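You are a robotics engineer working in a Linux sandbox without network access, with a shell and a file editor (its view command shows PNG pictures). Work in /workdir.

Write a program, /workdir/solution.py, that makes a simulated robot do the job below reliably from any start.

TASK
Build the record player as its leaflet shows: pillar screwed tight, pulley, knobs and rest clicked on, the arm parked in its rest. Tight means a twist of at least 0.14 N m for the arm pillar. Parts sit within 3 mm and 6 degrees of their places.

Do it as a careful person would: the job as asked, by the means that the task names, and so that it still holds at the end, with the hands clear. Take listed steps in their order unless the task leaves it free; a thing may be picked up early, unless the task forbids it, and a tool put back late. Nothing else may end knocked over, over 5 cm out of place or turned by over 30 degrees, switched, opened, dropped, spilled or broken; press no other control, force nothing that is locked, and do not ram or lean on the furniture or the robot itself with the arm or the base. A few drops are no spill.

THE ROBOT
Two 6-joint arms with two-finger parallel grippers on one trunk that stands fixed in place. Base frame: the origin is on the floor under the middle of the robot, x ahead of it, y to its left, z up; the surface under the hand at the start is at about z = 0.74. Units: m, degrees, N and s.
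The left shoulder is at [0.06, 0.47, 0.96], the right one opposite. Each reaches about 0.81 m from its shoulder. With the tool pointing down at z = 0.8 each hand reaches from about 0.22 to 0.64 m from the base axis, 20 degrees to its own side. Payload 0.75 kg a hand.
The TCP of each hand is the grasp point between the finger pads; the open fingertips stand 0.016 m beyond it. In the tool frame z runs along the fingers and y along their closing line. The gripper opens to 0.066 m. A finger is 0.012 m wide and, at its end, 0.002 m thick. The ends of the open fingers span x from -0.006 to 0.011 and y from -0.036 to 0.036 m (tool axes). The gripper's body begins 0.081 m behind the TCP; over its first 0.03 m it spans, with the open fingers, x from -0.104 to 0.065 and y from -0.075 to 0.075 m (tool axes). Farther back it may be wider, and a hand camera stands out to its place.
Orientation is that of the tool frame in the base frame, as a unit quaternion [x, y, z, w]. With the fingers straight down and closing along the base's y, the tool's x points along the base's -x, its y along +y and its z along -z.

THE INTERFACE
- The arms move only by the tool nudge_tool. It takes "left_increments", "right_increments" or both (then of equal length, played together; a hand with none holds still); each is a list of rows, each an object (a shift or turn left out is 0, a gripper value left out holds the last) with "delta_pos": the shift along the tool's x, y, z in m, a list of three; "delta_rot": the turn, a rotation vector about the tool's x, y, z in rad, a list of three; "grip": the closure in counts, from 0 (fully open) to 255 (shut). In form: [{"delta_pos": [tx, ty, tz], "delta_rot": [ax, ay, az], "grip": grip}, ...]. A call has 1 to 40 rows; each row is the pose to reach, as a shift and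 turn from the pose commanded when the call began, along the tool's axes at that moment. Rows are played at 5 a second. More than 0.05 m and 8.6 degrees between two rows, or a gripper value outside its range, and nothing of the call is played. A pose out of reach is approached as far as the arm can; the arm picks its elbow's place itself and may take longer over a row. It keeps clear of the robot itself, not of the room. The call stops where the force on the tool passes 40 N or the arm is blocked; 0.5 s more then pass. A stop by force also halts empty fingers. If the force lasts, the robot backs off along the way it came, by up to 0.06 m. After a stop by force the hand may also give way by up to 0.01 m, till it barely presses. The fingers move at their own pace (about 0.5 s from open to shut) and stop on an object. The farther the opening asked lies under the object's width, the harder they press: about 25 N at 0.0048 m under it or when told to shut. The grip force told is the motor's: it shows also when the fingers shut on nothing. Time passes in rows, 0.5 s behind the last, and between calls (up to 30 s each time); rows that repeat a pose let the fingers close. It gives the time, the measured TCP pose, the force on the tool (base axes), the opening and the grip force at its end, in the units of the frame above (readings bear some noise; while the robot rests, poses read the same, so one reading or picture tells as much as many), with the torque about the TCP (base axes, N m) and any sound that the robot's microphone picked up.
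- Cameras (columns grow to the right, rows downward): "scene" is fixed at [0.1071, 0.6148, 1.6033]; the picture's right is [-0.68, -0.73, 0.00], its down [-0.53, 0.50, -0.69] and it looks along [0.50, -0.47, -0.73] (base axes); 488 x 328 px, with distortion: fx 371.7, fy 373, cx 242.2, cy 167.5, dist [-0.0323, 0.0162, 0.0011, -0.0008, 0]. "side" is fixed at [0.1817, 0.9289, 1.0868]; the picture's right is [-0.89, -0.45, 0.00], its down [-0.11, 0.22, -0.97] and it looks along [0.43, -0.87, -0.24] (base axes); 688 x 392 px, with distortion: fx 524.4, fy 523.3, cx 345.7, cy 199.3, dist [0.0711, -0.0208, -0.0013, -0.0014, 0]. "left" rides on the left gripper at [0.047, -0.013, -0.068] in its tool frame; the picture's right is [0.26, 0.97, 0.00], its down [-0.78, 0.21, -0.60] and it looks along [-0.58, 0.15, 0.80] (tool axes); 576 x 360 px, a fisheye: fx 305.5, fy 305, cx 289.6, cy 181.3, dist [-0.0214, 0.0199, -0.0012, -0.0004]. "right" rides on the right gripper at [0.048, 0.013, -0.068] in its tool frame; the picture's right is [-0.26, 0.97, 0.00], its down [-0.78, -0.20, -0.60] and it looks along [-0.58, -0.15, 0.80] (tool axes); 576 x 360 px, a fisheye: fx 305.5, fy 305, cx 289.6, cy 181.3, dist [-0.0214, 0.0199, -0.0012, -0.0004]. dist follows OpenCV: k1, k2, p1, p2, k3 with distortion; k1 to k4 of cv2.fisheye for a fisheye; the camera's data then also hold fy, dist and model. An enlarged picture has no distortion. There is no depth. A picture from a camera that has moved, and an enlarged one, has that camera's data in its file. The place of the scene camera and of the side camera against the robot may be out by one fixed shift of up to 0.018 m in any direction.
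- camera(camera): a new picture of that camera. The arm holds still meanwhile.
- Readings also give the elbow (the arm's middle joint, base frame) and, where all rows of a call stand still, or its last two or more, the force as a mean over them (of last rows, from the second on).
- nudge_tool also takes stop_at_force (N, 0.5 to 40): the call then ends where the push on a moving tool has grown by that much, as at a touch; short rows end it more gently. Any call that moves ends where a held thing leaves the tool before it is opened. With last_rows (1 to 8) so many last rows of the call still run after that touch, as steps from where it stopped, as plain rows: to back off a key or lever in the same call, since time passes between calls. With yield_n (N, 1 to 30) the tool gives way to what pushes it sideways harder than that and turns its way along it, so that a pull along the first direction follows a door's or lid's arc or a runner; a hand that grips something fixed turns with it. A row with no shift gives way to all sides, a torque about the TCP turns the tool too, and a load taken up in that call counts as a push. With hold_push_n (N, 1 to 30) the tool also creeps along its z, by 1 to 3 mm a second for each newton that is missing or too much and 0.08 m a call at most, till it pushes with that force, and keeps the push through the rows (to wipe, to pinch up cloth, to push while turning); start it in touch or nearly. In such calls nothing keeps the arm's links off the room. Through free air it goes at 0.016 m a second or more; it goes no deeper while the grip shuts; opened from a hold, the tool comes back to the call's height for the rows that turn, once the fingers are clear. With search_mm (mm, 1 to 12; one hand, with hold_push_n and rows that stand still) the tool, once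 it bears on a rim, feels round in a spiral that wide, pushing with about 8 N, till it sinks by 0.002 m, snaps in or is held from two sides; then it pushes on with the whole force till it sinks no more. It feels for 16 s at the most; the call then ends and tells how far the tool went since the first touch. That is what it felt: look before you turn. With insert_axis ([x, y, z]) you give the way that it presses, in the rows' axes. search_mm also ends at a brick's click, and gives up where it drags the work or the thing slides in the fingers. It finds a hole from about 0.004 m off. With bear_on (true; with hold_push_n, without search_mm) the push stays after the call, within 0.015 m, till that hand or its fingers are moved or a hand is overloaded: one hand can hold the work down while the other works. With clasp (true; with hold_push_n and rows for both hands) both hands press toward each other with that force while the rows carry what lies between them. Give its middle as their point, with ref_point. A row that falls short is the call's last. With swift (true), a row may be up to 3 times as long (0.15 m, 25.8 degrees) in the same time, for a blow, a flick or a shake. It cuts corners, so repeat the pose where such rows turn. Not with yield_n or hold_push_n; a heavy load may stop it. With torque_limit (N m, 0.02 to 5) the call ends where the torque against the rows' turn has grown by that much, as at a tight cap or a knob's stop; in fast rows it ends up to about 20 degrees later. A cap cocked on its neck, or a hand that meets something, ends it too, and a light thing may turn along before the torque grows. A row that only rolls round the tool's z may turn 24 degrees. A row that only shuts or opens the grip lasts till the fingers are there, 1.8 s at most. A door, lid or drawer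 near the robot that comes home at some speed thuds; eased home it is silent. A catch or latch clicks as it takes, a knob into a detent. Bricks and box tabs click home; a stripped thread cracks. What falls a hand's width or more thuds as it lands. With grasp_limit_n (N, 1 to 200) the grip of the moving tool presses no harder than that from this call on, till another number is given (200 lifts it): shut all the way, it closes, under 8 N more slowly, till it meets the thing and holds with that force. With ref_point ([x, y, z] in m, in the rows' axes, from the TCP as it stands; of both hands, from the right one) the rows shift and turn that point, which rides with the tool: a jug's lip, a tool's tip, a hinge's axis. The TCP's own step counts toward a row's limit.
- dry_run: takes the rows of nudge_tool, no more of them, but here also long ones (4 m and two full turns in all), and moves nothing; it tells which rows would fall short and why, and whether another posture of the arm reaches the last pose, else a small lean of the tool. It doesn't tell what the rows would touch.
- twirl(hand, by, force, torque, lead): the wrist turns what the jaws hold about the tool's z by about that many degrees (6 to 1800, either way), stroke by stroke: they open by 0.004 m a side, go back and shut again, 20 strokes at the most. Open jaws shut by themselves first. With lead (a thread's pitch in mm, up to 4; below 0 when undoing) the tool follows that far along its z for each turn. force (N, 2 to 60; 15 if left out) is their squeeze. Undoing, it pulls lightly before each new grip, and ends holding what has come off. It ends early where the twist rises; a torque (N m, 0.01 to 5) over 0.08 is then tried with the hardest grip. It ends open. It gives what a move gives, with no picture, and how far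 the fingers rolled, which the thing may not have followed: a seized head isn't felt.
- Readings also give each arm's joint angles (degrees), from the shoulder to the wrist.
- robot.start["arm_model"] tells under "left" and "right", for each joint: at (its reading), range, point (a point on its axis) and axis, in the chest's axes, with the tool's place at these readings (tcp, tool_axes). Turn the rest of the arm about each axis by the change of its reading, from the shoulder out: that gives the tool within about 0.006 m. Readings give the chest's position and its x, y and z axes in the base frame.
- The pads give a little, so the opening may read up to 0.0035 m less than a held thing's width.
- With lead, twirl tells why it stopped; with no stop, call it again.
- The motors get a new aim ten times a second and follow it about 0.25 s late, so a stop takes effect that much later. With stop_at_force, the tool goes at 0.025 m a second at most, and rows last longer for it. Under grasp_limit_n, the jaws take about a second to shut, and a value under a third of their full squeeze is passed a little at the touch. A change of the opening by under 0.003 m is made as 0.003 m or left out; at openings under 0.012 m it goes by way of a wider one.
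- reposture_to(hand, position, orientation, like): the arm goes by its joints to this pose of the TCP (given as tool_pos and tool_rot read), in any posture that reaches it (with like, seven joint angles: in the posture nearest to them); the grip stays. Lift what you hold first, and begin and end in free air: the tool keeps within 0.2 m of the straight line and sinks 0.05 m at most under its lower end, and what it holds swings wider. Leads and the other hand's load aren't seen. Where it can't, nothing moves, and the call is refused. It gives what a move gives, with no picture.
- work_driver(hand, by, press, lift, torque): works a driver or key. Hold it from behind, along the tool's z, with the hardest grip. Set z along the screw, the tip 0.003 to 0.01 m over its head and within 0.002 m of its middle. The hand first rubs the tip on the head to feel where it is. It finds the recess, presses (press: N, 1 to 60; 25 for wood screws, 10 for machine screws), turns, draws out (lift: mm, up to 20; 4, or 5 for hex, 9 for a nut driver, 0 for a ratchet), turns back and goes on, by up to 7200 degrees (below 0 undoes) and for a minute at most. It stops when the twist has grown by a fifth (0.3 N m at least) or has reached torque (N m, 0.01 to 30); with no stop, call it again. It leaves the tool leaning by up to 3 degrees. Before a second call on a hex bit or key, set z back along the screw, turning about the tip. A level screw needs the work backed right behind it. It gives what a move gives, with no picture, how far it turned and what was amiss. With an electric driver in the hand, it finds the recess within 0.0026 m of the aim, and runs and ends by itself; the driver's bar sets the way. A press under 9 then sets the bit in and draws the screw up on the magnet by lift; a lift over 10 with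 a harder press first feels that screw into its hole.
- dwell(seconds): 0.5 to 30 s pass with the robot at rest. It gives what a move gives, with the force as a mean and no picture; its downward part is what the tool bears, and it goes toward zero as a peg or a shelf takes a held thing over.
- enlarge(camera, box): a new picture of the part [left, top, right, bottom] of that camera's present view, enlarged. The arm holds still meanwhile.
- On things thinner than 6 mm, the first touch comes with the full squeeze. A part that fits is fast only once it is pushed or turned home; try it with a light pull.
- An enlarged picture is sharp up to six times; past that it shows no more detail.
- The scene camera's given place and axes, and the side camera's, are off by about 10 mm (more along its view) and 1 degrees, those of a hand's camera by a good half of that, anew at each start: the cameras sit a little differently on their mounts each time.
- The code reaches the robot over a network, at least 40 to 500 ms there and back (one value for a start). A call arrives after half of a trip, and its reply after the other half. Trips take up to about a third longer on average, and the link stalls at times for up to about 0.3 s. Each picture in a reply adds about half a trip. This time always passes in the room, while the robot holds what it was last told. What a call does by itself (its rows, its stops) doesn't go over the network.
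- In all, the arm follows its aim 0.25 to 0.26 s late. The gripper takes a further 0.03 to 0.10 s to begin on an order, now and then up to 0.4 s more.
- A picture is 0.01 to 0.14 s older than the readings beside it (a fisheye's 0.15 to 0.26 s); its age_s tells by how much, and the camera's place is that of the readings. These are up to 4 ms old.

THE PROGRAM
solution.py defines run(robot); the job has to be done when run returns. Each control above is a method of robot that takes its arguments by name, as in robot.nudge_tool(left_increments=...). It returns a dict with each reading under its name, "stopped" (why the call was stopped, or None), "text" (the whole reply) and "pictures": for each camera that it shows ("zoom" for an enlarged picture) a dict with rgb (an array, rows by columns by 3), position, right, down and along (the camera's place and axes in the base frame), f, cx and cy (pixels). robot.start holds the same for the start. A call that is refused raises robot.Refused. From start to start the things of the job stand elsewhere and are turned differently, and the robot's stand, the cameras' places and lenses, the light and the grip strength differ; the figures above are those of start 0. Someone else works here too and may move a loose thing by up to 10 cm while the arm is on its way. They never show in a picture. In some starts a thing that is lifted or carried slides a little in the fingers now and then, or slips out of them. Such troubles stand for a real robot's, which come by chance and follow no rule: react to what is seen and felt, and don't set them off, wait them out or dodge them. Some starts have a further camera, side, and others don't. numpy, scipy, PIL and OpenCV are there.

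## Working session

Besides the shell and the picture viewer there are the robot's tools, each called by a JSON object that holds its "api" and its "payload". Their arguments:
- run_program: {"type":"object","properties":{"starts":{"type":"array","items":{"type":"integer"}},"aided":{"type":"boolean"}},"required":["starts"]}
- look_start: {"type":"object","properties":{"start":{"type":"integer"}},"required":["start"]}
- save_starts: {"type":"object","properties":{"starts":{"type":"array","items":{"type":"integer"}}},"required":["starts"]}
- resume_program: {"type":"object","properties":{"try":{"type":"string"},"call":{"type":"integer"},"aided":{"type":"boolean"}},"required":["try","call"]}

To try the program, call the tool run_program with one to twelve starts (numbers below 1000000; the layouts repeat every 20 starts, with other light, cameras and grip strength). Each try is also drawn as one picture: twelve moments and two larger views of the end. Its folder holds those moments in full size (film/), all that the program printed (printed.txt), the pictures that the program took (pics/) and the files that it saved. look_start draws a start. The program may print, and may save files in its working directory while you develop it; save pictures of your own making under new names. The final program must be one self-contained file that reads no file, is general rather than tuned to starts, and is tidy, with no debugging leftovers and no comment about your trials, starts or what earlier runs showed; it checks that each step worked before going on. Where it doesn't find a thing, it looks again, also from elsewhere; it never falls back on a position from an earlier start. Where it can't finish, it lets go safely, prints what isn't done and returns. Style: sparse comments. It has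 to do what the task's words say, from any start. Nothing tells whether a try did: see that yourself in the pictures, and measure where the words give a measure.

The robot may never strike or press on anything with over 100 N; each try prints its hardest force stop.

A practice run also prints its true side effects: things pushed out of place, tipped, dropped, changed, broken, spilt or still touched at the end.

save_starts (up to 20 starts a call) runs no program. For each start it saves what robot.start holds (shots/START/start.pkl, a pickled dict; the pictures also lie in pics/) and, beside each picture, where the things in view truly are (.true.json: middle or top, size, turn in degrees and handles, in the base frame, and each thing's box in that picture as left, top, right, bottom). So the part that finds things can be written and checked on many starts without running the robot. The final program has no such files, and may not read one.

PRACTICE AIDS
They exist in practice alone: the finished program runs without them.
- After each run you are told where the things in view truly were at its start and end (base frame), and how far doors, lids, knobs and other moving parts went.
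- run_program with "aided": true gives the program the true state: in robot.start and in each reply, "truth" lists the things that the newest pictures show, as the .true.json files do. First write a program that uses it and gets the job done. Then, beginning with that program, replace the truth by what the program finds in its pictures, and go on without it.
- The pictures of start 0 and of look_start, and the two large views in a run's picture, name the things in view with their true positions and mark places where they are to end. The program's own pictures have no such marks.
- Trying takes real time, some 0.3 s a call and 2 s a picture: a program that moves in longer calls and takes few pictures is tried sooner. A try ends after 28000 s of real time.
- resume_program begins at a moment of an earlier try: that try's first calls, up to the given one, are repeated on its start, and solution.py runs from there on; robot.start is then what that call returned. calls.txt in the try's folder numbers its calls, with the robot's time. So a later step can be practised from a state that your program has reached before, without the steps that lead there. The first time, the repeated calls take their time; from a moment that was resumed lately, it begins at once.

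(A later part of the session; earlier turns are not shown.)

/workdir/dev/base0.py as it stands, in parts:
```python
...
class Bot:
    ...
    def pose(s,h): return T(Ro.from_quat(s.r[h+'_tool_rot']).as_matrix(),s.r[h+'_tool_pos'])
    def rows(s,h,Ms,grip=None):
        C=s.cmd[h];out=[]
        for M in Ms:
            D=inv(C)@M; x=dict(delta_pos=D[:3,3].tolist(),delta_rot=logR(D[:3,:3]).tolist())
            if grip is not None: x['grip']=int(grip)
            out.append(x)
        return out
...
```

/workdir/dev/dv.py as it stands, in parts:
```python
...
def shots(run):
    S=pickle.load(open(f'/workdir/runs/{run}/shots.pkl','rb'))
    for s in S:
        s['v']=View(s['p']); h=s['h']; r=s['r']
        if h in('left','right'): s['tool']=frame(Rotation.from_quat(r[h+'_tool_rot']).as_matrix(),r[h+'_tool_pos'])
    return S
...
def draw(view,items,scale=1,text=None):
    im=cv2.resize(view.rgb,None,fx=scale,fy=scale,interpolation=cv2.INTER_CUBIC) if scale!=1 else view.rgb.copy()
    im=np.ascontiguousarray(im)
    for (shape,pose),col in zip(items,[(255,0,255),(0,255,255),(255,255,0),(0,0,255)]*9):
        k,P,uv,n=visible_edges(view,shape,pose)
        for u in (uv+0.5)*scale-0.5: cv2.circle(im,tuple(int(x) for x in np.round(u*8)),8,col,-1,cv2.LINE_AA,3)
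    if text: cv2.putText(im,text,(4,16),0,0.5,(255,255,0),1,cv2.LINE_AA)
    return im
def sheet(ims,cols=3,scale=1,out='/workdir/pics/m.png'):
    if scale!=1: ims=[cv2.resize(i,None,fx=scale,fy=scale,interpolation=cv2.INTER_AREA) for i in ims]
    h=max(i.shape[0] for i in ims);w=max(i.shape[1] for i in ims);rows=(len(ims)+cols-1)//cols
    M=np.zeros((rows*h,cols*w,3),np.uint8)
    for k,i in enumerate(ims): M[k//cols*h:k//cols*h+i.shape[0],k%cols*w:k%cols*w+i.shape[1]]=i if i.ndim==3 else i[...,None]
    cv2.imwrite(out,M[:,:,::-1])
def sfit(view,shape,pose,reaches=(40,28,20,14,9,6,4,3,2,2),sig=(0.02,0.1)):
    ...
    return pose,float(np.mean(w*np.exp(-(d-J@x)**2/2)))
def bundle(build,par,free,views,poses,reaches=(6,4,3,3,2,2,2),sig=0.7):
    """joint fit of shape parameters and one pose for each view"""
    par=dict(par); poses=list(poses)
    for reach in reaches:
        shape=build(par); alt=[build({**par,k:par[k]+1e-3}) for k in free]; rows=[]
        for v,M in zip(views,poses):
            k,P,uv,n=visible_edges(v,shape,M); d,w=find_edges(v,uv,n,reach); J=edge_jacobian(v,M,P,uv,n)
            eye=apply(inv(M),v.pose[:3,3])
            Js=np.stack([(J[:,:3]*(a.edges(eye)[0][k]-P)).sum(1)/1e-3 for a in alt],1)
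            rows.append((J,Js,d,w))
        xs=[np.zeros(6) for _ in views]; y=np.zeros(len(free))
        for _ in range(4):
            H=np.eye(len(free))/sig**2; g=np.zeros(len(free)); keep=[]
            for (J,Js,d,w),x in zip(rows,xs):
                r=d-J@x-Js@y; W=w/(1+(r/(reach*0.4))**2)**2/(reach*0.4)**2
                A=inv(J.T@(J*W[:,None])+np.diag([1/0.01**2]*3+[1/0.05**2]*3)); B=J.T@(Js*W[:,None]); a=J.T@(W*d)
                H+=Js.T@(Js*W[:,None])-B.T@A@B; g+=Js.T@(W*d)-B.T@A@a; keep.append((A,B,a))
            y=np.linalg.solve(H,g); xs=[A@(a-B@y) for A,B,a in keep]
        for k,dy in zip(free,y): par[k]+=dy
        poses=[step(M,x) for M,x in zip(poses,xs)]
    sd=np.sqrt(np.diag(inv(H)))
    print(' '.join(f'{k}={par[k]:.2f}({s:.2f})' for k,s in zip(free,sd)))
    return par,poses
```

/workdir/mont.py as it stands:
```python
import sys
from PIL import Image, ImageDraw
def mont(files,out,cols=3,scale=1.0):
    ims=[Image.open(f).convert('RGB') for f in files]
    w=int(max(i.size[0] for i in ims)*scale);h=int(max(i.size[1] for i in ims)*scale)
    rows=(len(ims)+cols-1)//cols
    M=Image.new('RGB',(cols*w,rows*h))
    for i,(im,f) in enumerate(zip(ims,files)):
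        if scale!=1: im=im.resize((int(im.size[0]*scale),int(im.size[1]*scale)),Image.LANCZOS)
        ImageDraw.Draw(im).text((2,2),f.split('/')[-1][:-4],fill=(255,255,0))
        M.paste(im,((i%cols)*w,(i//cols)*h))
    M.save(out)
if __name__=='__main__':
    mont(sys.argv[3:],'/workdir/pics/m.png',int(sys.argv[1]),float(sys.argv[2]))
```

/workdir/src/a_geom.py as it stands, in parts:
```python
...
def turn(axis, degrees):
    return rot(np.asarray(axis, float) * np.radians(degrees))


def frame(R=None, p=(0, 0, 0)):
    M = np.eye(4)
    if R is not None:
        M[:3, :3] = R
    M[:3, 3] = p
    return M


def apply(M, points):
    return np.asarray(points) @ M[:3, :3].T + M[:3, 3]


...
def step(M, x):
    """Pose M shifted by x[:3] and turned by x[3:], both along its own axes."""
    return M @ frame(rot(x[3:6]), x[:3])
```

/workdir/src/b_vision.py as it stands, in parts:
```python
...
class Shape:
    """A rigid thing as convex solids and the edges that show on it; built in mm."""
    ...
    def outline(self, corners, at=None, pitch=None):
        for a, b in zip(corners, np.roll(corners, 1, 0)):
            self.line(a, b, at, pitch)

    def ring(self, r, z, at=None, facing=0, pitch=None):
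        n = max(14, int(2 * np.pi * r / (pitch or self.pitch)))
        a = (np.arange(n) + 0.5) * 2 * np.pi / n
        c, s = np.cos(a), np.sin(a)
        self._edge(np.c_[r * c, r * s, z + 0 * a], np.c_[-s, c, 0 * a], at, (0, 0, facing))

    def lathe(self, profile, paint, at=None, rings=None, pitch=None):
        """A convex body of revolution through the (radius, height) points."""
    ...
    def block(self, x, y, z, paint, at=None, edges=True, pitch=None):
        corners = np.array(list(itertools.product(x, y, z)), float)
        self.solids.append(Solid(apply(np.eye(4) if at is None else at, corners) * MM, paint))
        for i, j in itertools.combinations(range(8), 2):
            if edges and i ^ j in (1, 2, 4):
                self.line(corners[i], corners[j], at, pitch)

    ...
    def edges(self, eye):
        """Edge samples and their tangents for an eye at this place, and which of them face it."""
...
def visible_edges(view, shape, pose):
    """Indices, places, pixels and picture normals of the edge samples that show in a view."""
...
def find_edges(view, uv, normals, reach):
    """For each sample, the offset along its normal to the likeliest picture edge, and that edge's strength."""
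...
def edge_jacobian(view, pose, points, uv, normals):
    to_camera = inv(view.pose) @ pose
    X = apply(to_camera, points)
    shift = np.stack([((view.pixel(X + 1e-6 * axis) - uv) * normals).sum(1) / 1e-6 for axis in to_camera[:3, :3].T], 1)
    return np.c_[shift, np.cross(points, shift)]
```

{"api": "run_program", "payload": {"starts": [6,9,8,0,29], "aided": true}}

```text
start 6: the program ran to its end; ended at 105 s after 54 calls; force stops 0; side effects: none; picture: runs/006_start6/film.png
truly, at the start (base frame, m): player plinth middle [0.411, 0.149, 0.777], turned -4.0 degrees; idler wheel middle [0.43, 0.543, 0.755], turned -5.0 degrees; turntable platter middle [0.59, 0.4, 0.77], turned -90.0 degrees; tone arm middle [0.693, 0.12, 0.756], turned 53.0 degrees; balance weight middle [0.565, -0.21, 0.762], turned -90.0 degrees; pickup head middle [0.476, -0.273, 0.759], turned 71.0 degrees; motor pulley middle [0.46, 0.438, 0.757], turned -145.0 degrees; arm pillar middle [0.59, -0.025, 0.766], turned 67.0 degrees; arm rest middle [0.631, -0.242, 0.757], turned -142.0 degrees; control knob middle [0.59, 0.565, 0.758], turned -125.0 degrees; control knob middle [0.36, 0.35, 0.751], turned 85.0 degrees; green work board middle [0.535, 0.14, 0.754], turned -90.0 degrees
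truly, at the end (base frame, m): player plinth middle [0.411, 0.149, 0.777], turned -4.0 degrees; idler wheel middle [0.43, 0.543, 0.755], turned -5.0 degrees; turntable platter middle [0.59, 0.4, 0.77], turned -90.0 degrees; tone arm middle [0.693, 0.12, 0.756], turned 53.0 degrees; balance weight middle [0.565, -0.21, 0.762], turned -90.0 degrees; pickup head middle [0.476, -0.273, 0.759], turned 71.0 degrees; motor pulley middle [0.46, 0.438, 0.757], turned -145.0 degrees; arm pillar middle [0.59, -0.025, 0.766], turned 67.0 degrees; arm rest middle [0.631, -0.242, 0.757], turned -142.0 degrees; control knob middle [0.59, 0.565, 0.758], turned -125.0 degrees; control knob middle [0.36, 0.35, 0.751], turned 85.0 degrees; green work board middle [0.535, 0.14, 0.754], turned -90.0 degrees; record player kit leaflet middle [0.803, 0.42, 0.873], turned -90.0 degrees

start 9: the program ran to its end; ended at 216 s after 162 calls; force stops 0; side effects: none; picture: runs/006_start9/film.png
truly, at the start (base frame, m): player plinth middle [0.433, 0.063, 0.778], turned -4.0 degrees; idler wheel middle [0.562, 0.489, 0.755], turned 79.0 degrees; turntable platter middle [0.605, 0.329, 0.77], turned -89.0 degrees; tone arm middle [0.456, -0.296, 0.76], turned 158.0 degrees; balance weight middle [0.588, -0.282, 0.762], turned -89.0 degrees; pickup head middle [0.453, -0.119, 0.759], turned 39.0 degrees; motor pulley middle [0.475, 0.409, 0.757], turned 82.0 degrees; arm pillar middle [0.684, -0.269, 0.766], turned 162.0 degrees; arm rest middle [0.654, -0.17, 0.757], turned 139.0 degrees; control knob middle [0.434, 0.455, 0.758], turned 116.0 degrees; control knob middle [0.486, 0.491, 0.758], turned 73.0 degrees; green work board middle [0.553, 0.068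, 0.754], turned -89.0 degrees
truly, at the end (base frame, m): player plinth middle [0.433, 0.063, 0.778], turned -4.0 degrees; idler wheel middle [0.562, 0.489, 0.755], turned 79.0 degrees; turntable platter middle [0.605, 0.329, 0.77], turned -89.0 degrees; tone arm middle [0.456, -0.296, 0.76], turned 158.0 degrees; balance weight middle [0.588, -0.282, 0.762], turned -89.0 degrees; pickup head middle [0.453, -0.119, 0.759], turned 39.0 degrees; motor pulley middle [0.475, 0.409, 0.757], turned 82.0 degrees; arm pillar middle [0.684, -0.269, 0.766], turned 162.0 degrees; arm rest middle [0.654, -0.17, 0.757], turned 139.0 degrees; control knob middle [0.434, 0.455, 0.758], turned 116.0 degrees; control knob middle [0.486, 0.491, 0.758], turned 73.0 degrees; green work board middle [0.553, 0.068, 0.754], turned -89.0 degrees

start 8: the program ran to its end; ended at 64 s after 45 calls; force stops 0; side effects: none; picture: runs/006_start8/film.png
truly, at the start (base frame, m): player plinth middle [0.449, -0.05, 0.777], turned -2.0 degrees; idler wheel middle [0.42, 0.198, 0.755], turned -72.0 degrees; turntable platter middle [0.616, 0.251, 0.77], turned -37.0 degrees; tone arm middle [0.689, -0.2, 0.764], turned -27.0 degrees; balance weight middle [0.605, -0.337, 0.762], turned -90.0 degrees; pickup head middle [0.442, -0.325, 0.759], turned -126.0 degrees; motor pulley middle [0.581, 0.083, 0.757], turned 31.0 degrees; arm pillar middle [0.567, -0.343, 0.766], turned -86.0 degrees; arm rest middle [0.435, -0.289, 0.757], turned -130.0 degrees; control knob middle [0.436, 0.4, 0.758], turned 145.0 degrees; control knob middle [0.504, 0.437, 0.758], turned 5.0 degrees; green work board middle [0.577, 0.013, 0.754], turned -90.0 degrees
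truly, at the end (base frame, m): player plinth middle [0.449, -0.05, 0.777], turned -2.0 degrees; idler wheel middle [0.42, 0.198, 0.755], turned -72.0 degrees; turntable platter middle [0.616, 0.251, 0.77], turned -37.0 degrees; tone arm middle [0.689, -0.2, 0.764], turned -27.0 degrees; balance weight middle [0.605, -0.337, 0.762], turned -90.0 degrees; pickup head middle [0.442, -0.325, 0.759], turned -126.0 degrees; motor pulley middle [0.581, 0.083, 0.757], turned 31.0 degrees; arm pillar middle [0.567, -0.343, 0.766], turned -86.0 degrees; arm rest middle [0.435, -0.289, 0.757], turned -130.0 degrees; control knob middle [0.436, 0.4, 0.758], turned 145.0 degrees; control knob middle [0.504, 0.437, 0.758], turned 5.0 degrees; green work board middle [0.577, 0.013, 0.754], turned -90.0 degrees

start 0: the program ran to its end; ended at 303 s after 123 calls; force stops 0; side effects: none; picture: runs/006_start0/film.png
truly, at the start (base frame, m): player plinth middle [0.576, 0.053, 0.779], turned -174.0 degrees; idler wheel middle [0.507, 0.289, 0.755], turned 61.0 degrees; turntable platter middle [0.64, 0.3, 0.77], turned -90.0 degrees; tone arm middle [0.643, -0.248, 0.764], turned 100.0 degrees; balance weight middle [0.615, -0.31, 0.762], turned -90.0 degrees; pickup head middle [0.421, -0.281, 0.759], turned -164.0 degrees; motor pulley middle [0.452, 0.328, 0.757], turned 115.0 degrees; arm pillar middle [0.665, -0.347, 0.766], turned 151.0 degrees; arm rest middle [0.643, -0.398, 0.755], turned -90.0 degrees; control knob middle [0.462, 0.385, 0.758], turned -155.0 degrees; control knob middle [0.503, 0.463, 0.758], turned 14.0 degrees; green work board middle [0.585, 0.04, 0.754], turned -90.0 degrees
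truly, at the end (base frame, m): player plinth middle [0.576, 0.053, 0.779], turned -174.0 degrees; idler wheel middle [0.507, 0.289, 0.755], turned 61.0 degrees; turntable platter middle [0.64, 0.3, 0.77], turned -90.0 degrees; tone arm middle [0.643, -0.248, 0.764], turned 100.0 degrees; balance weight middle [0.615, -0.31, 0.762], turned -90.0 degrees; pickup head middle [0.421, -0.281, 0.759], turned -164.0 degrees; motor pulley middle [0.452, 0.328, 0.757], turned 115.0 degrees; arm pillar middle [0.665, -0.347, 0.766], turned 151.0 degrees; arm rest middle [0.643, -0.398, 0.755], turned -90.0 degrees; control knob middle [0.462, 0.385, 0.758], turned -155.0 degrees; control knob middle [0.503, 0.463, 0.758], turned 14.0 degrees; green work board middle [0.585, 0.04, 0.754], turned -90.0 degrees
 0.1816 0.1087 0.0549 0.2054]
[0.35, 0.4, 0.85] dither3 mean [-1.15   -1.5333 -0.5833] sd [0.7159 0.3727 1.5636] q [ 0.0052  0.049   0.0888 -0.7025  0.0112  0.5046] [0.0551 0.3469 0.1389 0.1449 0.1195 0.1794]
   dwell [-1.5 -1.2  0. ]
   dwell [-1.4 -1.2  0. ]
   dwell [-1.4 -1.2  0.1]
   dwell [-1.3 -1.2  0.1]
   joint 0 [np.float64(0.12295900076235888), [0.1, -0.5, 0.7], np.float64(-0.4837882435951819), [-0.3, 0.5, -0.5]]
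   joint 1 [np.float64(0.9008219792379322), [0.9, -0.3, -1.4], np.float64(-0.5236535830270981), [-0.7, 0.0, 0.6]]
   joint 2 [np.float64(0.313870814465389), [-1.6, 1.4, 0.6], np.float64(-0.15125671938506002), [0.4, 0.7, 1.6]]
   joint 3 [np.float64(-0.31723096366056414), [-0.3, 0.3, 0.5], np.float64(-0.8015667441511766), [-0.3, 0.0, 1.3]]
   joint 4 [np.float64(0.36927517779739105), [0.9, 0.7, 0.0], np.float64(-0.21598484888384917), [-0.2, 0.0, 0.5]]
   joint 5 [np.float64(0.5913945632530009), [0.9, 0.7, 0.1], np.float64(-0.3731160517814871), [-0.3, 0.1, -0.2]]
[0.43, 0.03, 0.85] plain mean [-0.2833  0.95   -3.8667] sd [1.4112 1.4637 5.9174] q [ 0.0501  0.6166 -0.4461 -0.0307  0.4383 -0.1545] [0.1785 0.7525 0.508  0.0309 0.2288 0.1747]
[0.43, 0.03, 0.85] dither1 mean [ 0.7167  1.1    -4.2   ] sd [0.5984 0.6952 2.7483] q [ 0.0694  0.8859 -0.9028  0.1618  0.688  -0.0252] [0.0451 0.1331 0.3576 0.0594 0.2519 0.0305]
[0.43, 0.03, 0.85] dither2 mean [-0.0667  0.2333 -3.5   ] sd [0.7087 1.0193 2.8125] q [-0.0558  0.7336 -0.7433  0.1903  0.5388 -0.1357] [0.0767 0.2781 0.389  0.1417 0.1836 0.0633]
[0.43, 0.03, 0.85] dither3 mean [ 0.2   1.05 -6.  ] sd [0.7047 1.1354 4.4264] q [ 0.054   1.0911 -0.9525  0.0833  0.7109 -0.0306] [0.0673 0.4566 0.2891 0.0585 0.0792 0.0743]
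   dwell [-0.4  0.5 -1.8]
   dwell [-0.3  0.5 -1.7]
   dwell [-0.2  0.4 -1.7]
   dwell [-0.2  0.4 -1.6]
   joint 0 [np.float64(0.07217176179758411), [-3.4, 4.0, -0.5], np.float64(-0.06258545394612014), [-0.4, 0.7, 0.6]]
   joint 1 [np.float64(1.6620064085533954), [4.2, -5.3, -0.5], np.float64(0.18683638609196862), [-3.6, 4.1, -1.1]]
   joint 2 [np.float64(-0.8839252014919339), [-4.1, 3.7, 0.0], np.float64(-1.2011318868298844), [1.9, -1.4, 0.9]]
   joint 3 [np.float64(0.3499116387774116), [-2.2, 1.9, -0.5], np.float64(-0.06594412981633127), [-1.6, 1.6, -0.3]]
   joint 4 [np.float64(0.6317411335633096), [2.0, -2.3, 0.3], np.float64(0.5366787272059526), [-2.5, 3.0, -0.8]]
   joint 5 [np.float64(0.38594467495970264), [0.4, -1.5, 0.5], np.float64(-0.4978184267773642), [1.2, -1.2, 0.6]]

start 29: the program ran to its end; ended at 232 s after 162 calls; force stops 0; side effects: none; picture: runs/006_start29/film.png
truly, at the start (base frame, m): player plinth middle [0.433, 0.063, 0.778], turned -4.0 degrees; idler wheel middle [0.562, 0.489, 0.755], turned 79.0 degrees; turntable platter middle [0.605, 0.329, 0.77], turned -89.0 degrees; tone arm middle [0.456, -0.296, 0.76], turned 158.0 degrees; balance weight middle [0.588, -0.282, 0.762], turned -89.0 degrees; pickup head middle [0.453, -0.119, 0.759], turned 39.0 degrees; motor pulley middle [0.475, 0.409, 0.757], turned 82.0 degrees; arm pillar middle [0.684, -0.268, 0.766], turned 162.0 degrees; arm rest middle [0.654, -0.17, 0.757], turned 139.0 degrees; control knob middle [0.434, 0.455, 0.758], turned 116.0 degrees; control knob middle [0.486, 0.491, 0.758], turned 73.0 degrees; green work board middle [0.553, 0.068, 0.754], turned -89.0 degrees
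truly, at the end (base frame, m): player plinth middle [0.433, 0.063, 0.778], turned -4.0 degrees; idler wheel middle [0.562, 0.489, 0.755], turned 79.0 degrees; turntable platter middle [0.605, 0.329, 0.77], turned -89.0 degrees; tone arm middle [0.456, -0.296, 0.76], turned 158.0 degrees; balance weight middle [0.588, -0.282, 0.762], turned -89.0 degrees; pickup head middle [0.453, -0.119, 0.759], turned 39.0 degrees; motor pulley middle [0.475, 0.409, 0.757], turned 82.0 degrees; arm pillar middle [0.684, -0.268, 0.766], turned 162.0 degrees; arm rest middle [0.654, -0.17, 0.757], turned 139.0 degrees; control knob middle [0.434, 0.455, 0.758], turned 116.0 degrees; control knob middle [0.486, 0.491, 0.758], turned 73.0 degrees; green work board middle [0.553, 0.068, 0.754], turned -89.0 degrees
```

```bash
cd /workdir; sed 's/np.float64//g' runs/006_start0/printed.txt | cut -c1-220 | head -24;  python3 mont.py 6 0.5 $(ls runs/006_start6/pics/*zoom.png | sed -n '2~2p'); cp pics/m.png pics/m1.png; python3 mont.py 3 0.9 $(ls runs/006_start8/pics/*zoom.png | tail -6)
```

```text
[0.4, 0.15, 0.85] plain mean [-0.1833  0.0333 -0.35  ] sd [0.972  1.5892 1.7765] q [-0.0041  0.2193 -0.3102 -0.0213  0.4491  0.0789] [0.1651 0.317  0.3248 0.0422 0.0974 0.1816]
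[0.4, 0.15, 0.85] dither1 mean [-0.4333 -0.5333 -0.1667] sd [0.8138 0.5963 0.4422] q [-0.0741  0.1455 -0.2197 -0.0266  0.2787 -0.0807] [0.0931 0.036  0.1121 0.0951 0.1026 0.1385]
[0.4, 0.15, 0.85] dither2 mean [-0.5667 -0.8333 -0.1333] sd [0.5121 0.7674 0.9214] q [-0.1203  0.1157 -0.1745 -0.0047  0.1869 -0.1557] [0.0311 0.0928 0.212  0.1066 0.1686 0.1088]
[0.4, 0.15, 0.85] dither3 mean [-0.7667  1.1167 -4.6833] sd [0.5088 0.5459 2.3377] q [ 0.0053  0.6753 -0.1748  0.0792  0.2963 -0.0694] [0.0591 0.3143 0.0917 0.033  0.1377 0.082 ]
   dwell [-0.8  1.1 -3.6]
   dwell [-0.7  1.1 -3.4]
   dwell [-0.7  1.3 -3.2]
   dwell [-0.5  1.1 -2.8]
   joint 0 [(0.13159119212615167), [0.5, 0.4, -0.7], (-0.13709757740684125), [-0.3, -0.7, 0.7]]
   joint 1 [(1.168462606647779), [3.5, -2.4, -1.5], (-0.39388673901357407), [-0.9, 0.4, 0.8]]
   joint 2 [(-0.008823920219981574), [-2.3, 1.4, -0.1], (-0.40672594505971915), [0.6, -0.5, 0.8]]
   joint 3 [(0.5862620099983247), [-0.9, 0.8, 0.4], (-0.17501874383519334), [-0.2, 0.6, 0.1]]
   joint 4 [(0.4825928873944889), [-1.4, 0.3, 0.4], (-0.18390983332361088), [-0.7, -0.3, 1.2]]
   joint 5 [(0.1117690895931105), [0.0, -0.4, 0.5], (-0.5105257220510016), [1.3, 0.0, 0.3]]
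[0.35, 0.4, 0.85] plain mean [-1.85   -0.6    -0.5333] sd [1.1587 0.7439 1.1643] q [ 0.0624 -0.214   0.4318 -0.5291 -0.2826  0.518 ] [0.1222 0.3422 0.233  0.0727 0.1725 0.1742]
[0.35, 0.4, 0.85] dither1 mean [-0.8    -1.4667  0.3833] sd [0.216  0.3771 0.2967] q [-0.0024 -0.1259  0.0732 -0.6281  0.0468  0.3342] [0.1381 0.0988 0.0819 0.1963 0.1741 0.2273]
[0.35, 0.4, 0.85] dither2 mean [ 0.05   -1.8167  0.75  ] sd [1.1087 0.4298 0.6397] q [-0.0163 -0.0584 -0.1148 -0.6556  0.1298  0.4491] [0.1598 0.1613 0.1816 0.1087 0.0549 0.2054]
[0.35, 0.4, 0.85] dither3 mean [-1.15   -1.5333 -0.5833] sd [0.7159 0.3727 1.5636] q [ 0.0052  0.049   0.0888 -0.7025  0.0112  0.5046] [0.0551 0.3469 0.1389 0.1449 0.1195 0.1794]
   dwell [-1.5 -1.2  0. ]
   dwell [-1.4 -1.2  0. ]
   dwell [-1.4 -1.2  0.1]
   dwell [-1.3 -1.2  0.1]
   joint 0 [(0.12295900076235888), [0.1, -0.5, 0.7], (-0.4837882435951819), [-0.3, 0.5, -0.5]]
   joint 1 [(0.9008219792379322), [0.9, -0.3, -1.4], (-0.5236535830270981), [-0.7, 0.0, 0.6]]
```

View /workdir/pics/m1.png

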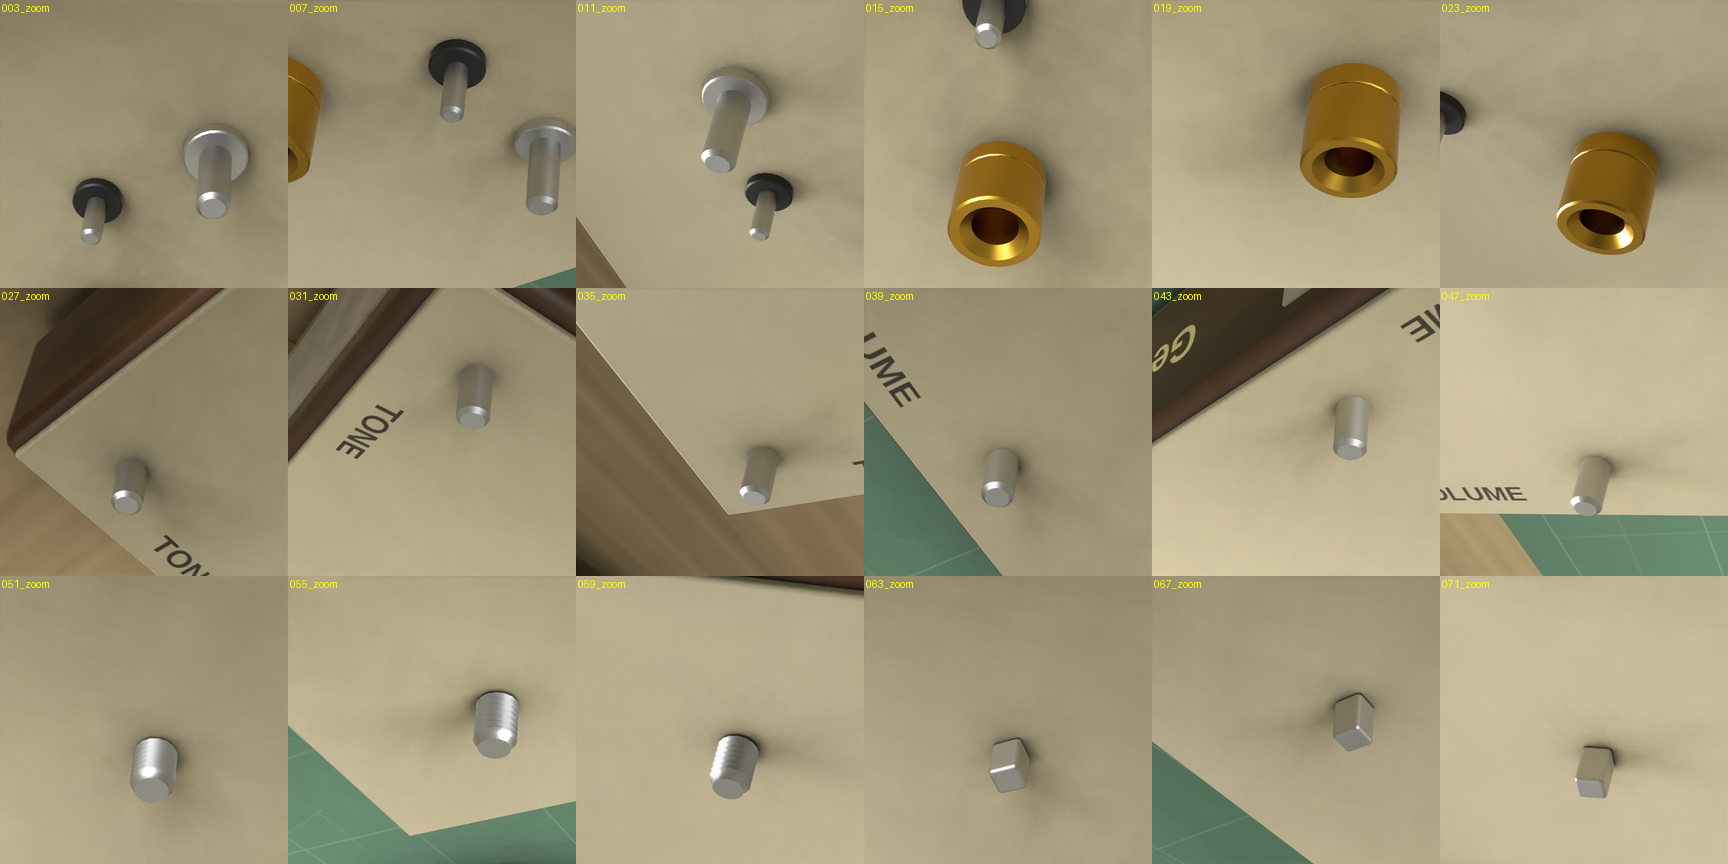

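View /workdir/pics/m.png

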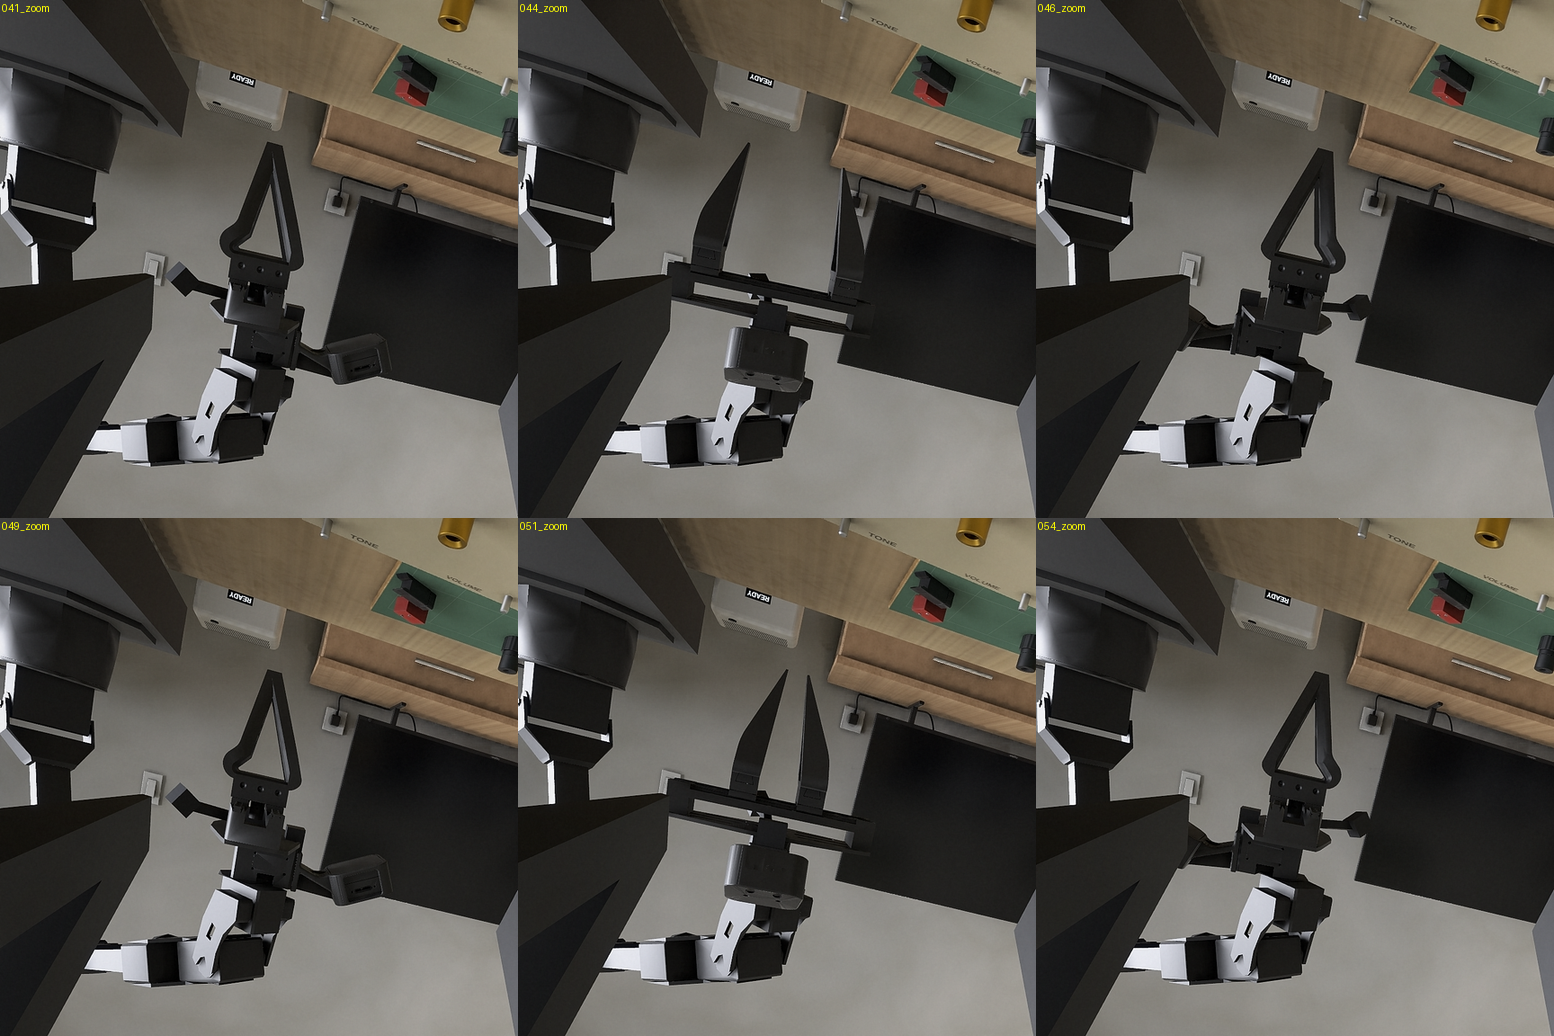

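```bash
cd /workdir/dev; python3 - <<'EOF'
import re
s=open('dv.py').read()
s=s.replace('''def bundle(build,par,free,views,poses''','''def group(v): return v if isinstance(v,(list,tuple)) else [v]
def bundle(build,par,free,views,poses''')
s=s.replace('''        for v,M in zip(views,poses):
            k,P,uv,n=visible_edges(v,shape,M); d,w=find_edges(v,uv,n,reach); J=edge_jacobian(v,M,P,uv,n)
            eye=apply(inv(M),v.pose[:3,3])
            Js=np.stack([(J[:,:3]*(a.edges(eye)[0][k]-P)).sum(1)/1e-3 for a in alt],1)
            rows.append((J,Js,d,w))
''','''        for g,M in zip(views,poses):
            part=[]
            for v in group(g):
                k,P,uv,n=visible_edges(v,shape,M)
                if not len(k): continue
                d,w=find_edges(v,uv,n,reach); J=edge_jacobian(v,M,P,uv,n)
                eye=apply(inv(M),v.pose[:3,3])
                Js=np.stack([(J[:,:3]*(a.edges(eye)[0][k]-P)).sum(1)/1e-3 for a in alt],1)
                part.append((J,Js,d,w))
            rows.append([np.concatenate(x) for x in zip(*part)])
''')
s=s.replace('''        k,P,uv,n=visible_edges(view,shape,pose)
        if len(k)<6: return pose,0
        d,w=find_edges(view,uv,n,reach); J=edge_jacobian(view,pose,P,uv,n); x=np.zeros(6)
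''','''        part=[]
        for v in group(view):
            k,P,uv,n=visible_edges(v,shape,pose)
            if len(k): part.append((*find_edges(v,uv,n,reach),edge_jacobian(v,pose,P,uv,n)))
        if not part: return pose,0
        d,w,J=[np.concatenate(x) for x in zip(*part)]; x=np.zeros(6)
''')
s+='''
def msfit(view,shape,M0,n=12,sp=0.006,sr=2,seed=0,**kw):
    rng=np.random.default_rng(seed); best=(M0,-1)
    for i in range(n):
        M=M0 if i==0 else step(M0,np.r_[rng.normal(size=3)*sp,np.radians(rng.normal(size=3)*sr)])
        r=sfit(view,shape,M,**kw)
        if r[1]>best[1]: best=r
    return best
'''
open('dv.py','w').write(s)
EOF
cat > plm.py <<'EOF'
from dv import *
PP=dict(px=124,py=94,mx=-72,my=21.5,mr=2,mh=14,mcr=5,mch=2,ix=-72,iy=48,ir=3,ih=19,icr=6,ich=2,bx=-40,by=5,br=8.5,bh=19,bi=4.3,bo=7,bd=3,bg=4,
  ax=-107,ay=-77,cx=32,cy=-77,kr=3,kh=10,kc=1,sx=82,sy=56,sr=4,sh=10,sc=1.3,gx=82,gy=-22,gw=2.7,gh=8)
def plinth(p,pitch=0.9):
    s=Shape(pitch); g=lambda a,b: frame(None,(p[a],p[b],0))
    s.block((-p['px'],p['px']),(-p['py'],p['py']),(-35,0),'cream',edges=False)
    s.outline([(-p['px'],-p['py'],0),(p['px'],-p['py'],0),(p['px'],p['py'],0),(-p['px'],p['py'],0)],pitch=2.71)
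    def pin(at,r,z0,h,c,base=False): s.lathe([(r,z0),(r,h-c),(r-c,h)],'steel',at,rings=(0,1,2) if base else (1,2))
    s.lathe([(p['mcr'],0),(p['mcr'],p['mch'])],'black',g('mx','my')); pin(g('mx','my'),p['mr'],p['mch'],p['mh'],0.7)
    s.lathe([(p['icr'],0),(p['icr'],p['ich'])],'steel',g('ix','iy')); pin(g('ix','iy'),p['ir'],p['ich'],p['ih'],p['kc'])
    s.lathe([(p['br'],0),(p['br'],p['bg']),(p['br'],p['bh'])],'brass',g('bx','by')); s.ring(p['bo'],p['bh'],g('bx','by'))
    pin(g('ax','ay'),p['kr'],0,p['kh'],p['kc']); pin(g('cx','cy'),p['kr'],0,p['kh'],p['kc']); pin(g('sx','sy'),p['sr'],0,p['sh'],p['sc'],True)
    s.block((-p['gw'],p['gw']),(-p['gw'],p['gw']),(0,p['gh']),'steel',g('gx','gy'))
    return s
EOF
cat > m3.py <<'EOF'
from plm import *
S=shots('004_start6'); S2=shots('006_start6')
M0=frame(turn([-3,-2.5,0],1)@turn(EZ,-4),[0.414,0.133,0.783])
G=[[s['v']] for s in S[:27]]+[[a['v'],b['v']] for a,b in zip(S2[::2],S2[1::2])]
sh=plinth(PP,2); Ms=[];t=time.time()
for g in G:
    M,sc=msfit(g[0],sh,M0,8); Ms.append(M); print(round(sc,2),end=' ')
print(time.time()-t)
pickle.dump(Ms,open('m3.pkl','wb'))
sheet([draw(g[0],[(sh,M)],text=str(i)) for i,(g,M) in enumerate(zip(G,Ms))],8,0.42)
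EOF
python3 m3.py
```

```text
0.78 0.75 0.72 0.72 0.7 0.74 0.74 0.73 0.7 0.75 0.73 0.64 0.4 0.41 0.27 0.68 0.72 0.7 0.65 0.67 0.56 0.71 0.63 0.58 0.34 0.59 0.31 0.44 0.6 0.6 0.62 0.32 0.55 0.58 0.38 0.84 0.76 0.54 0.6 0.52 0.78 0.61 0.65 0.67 0.55 10.140350103378296
```

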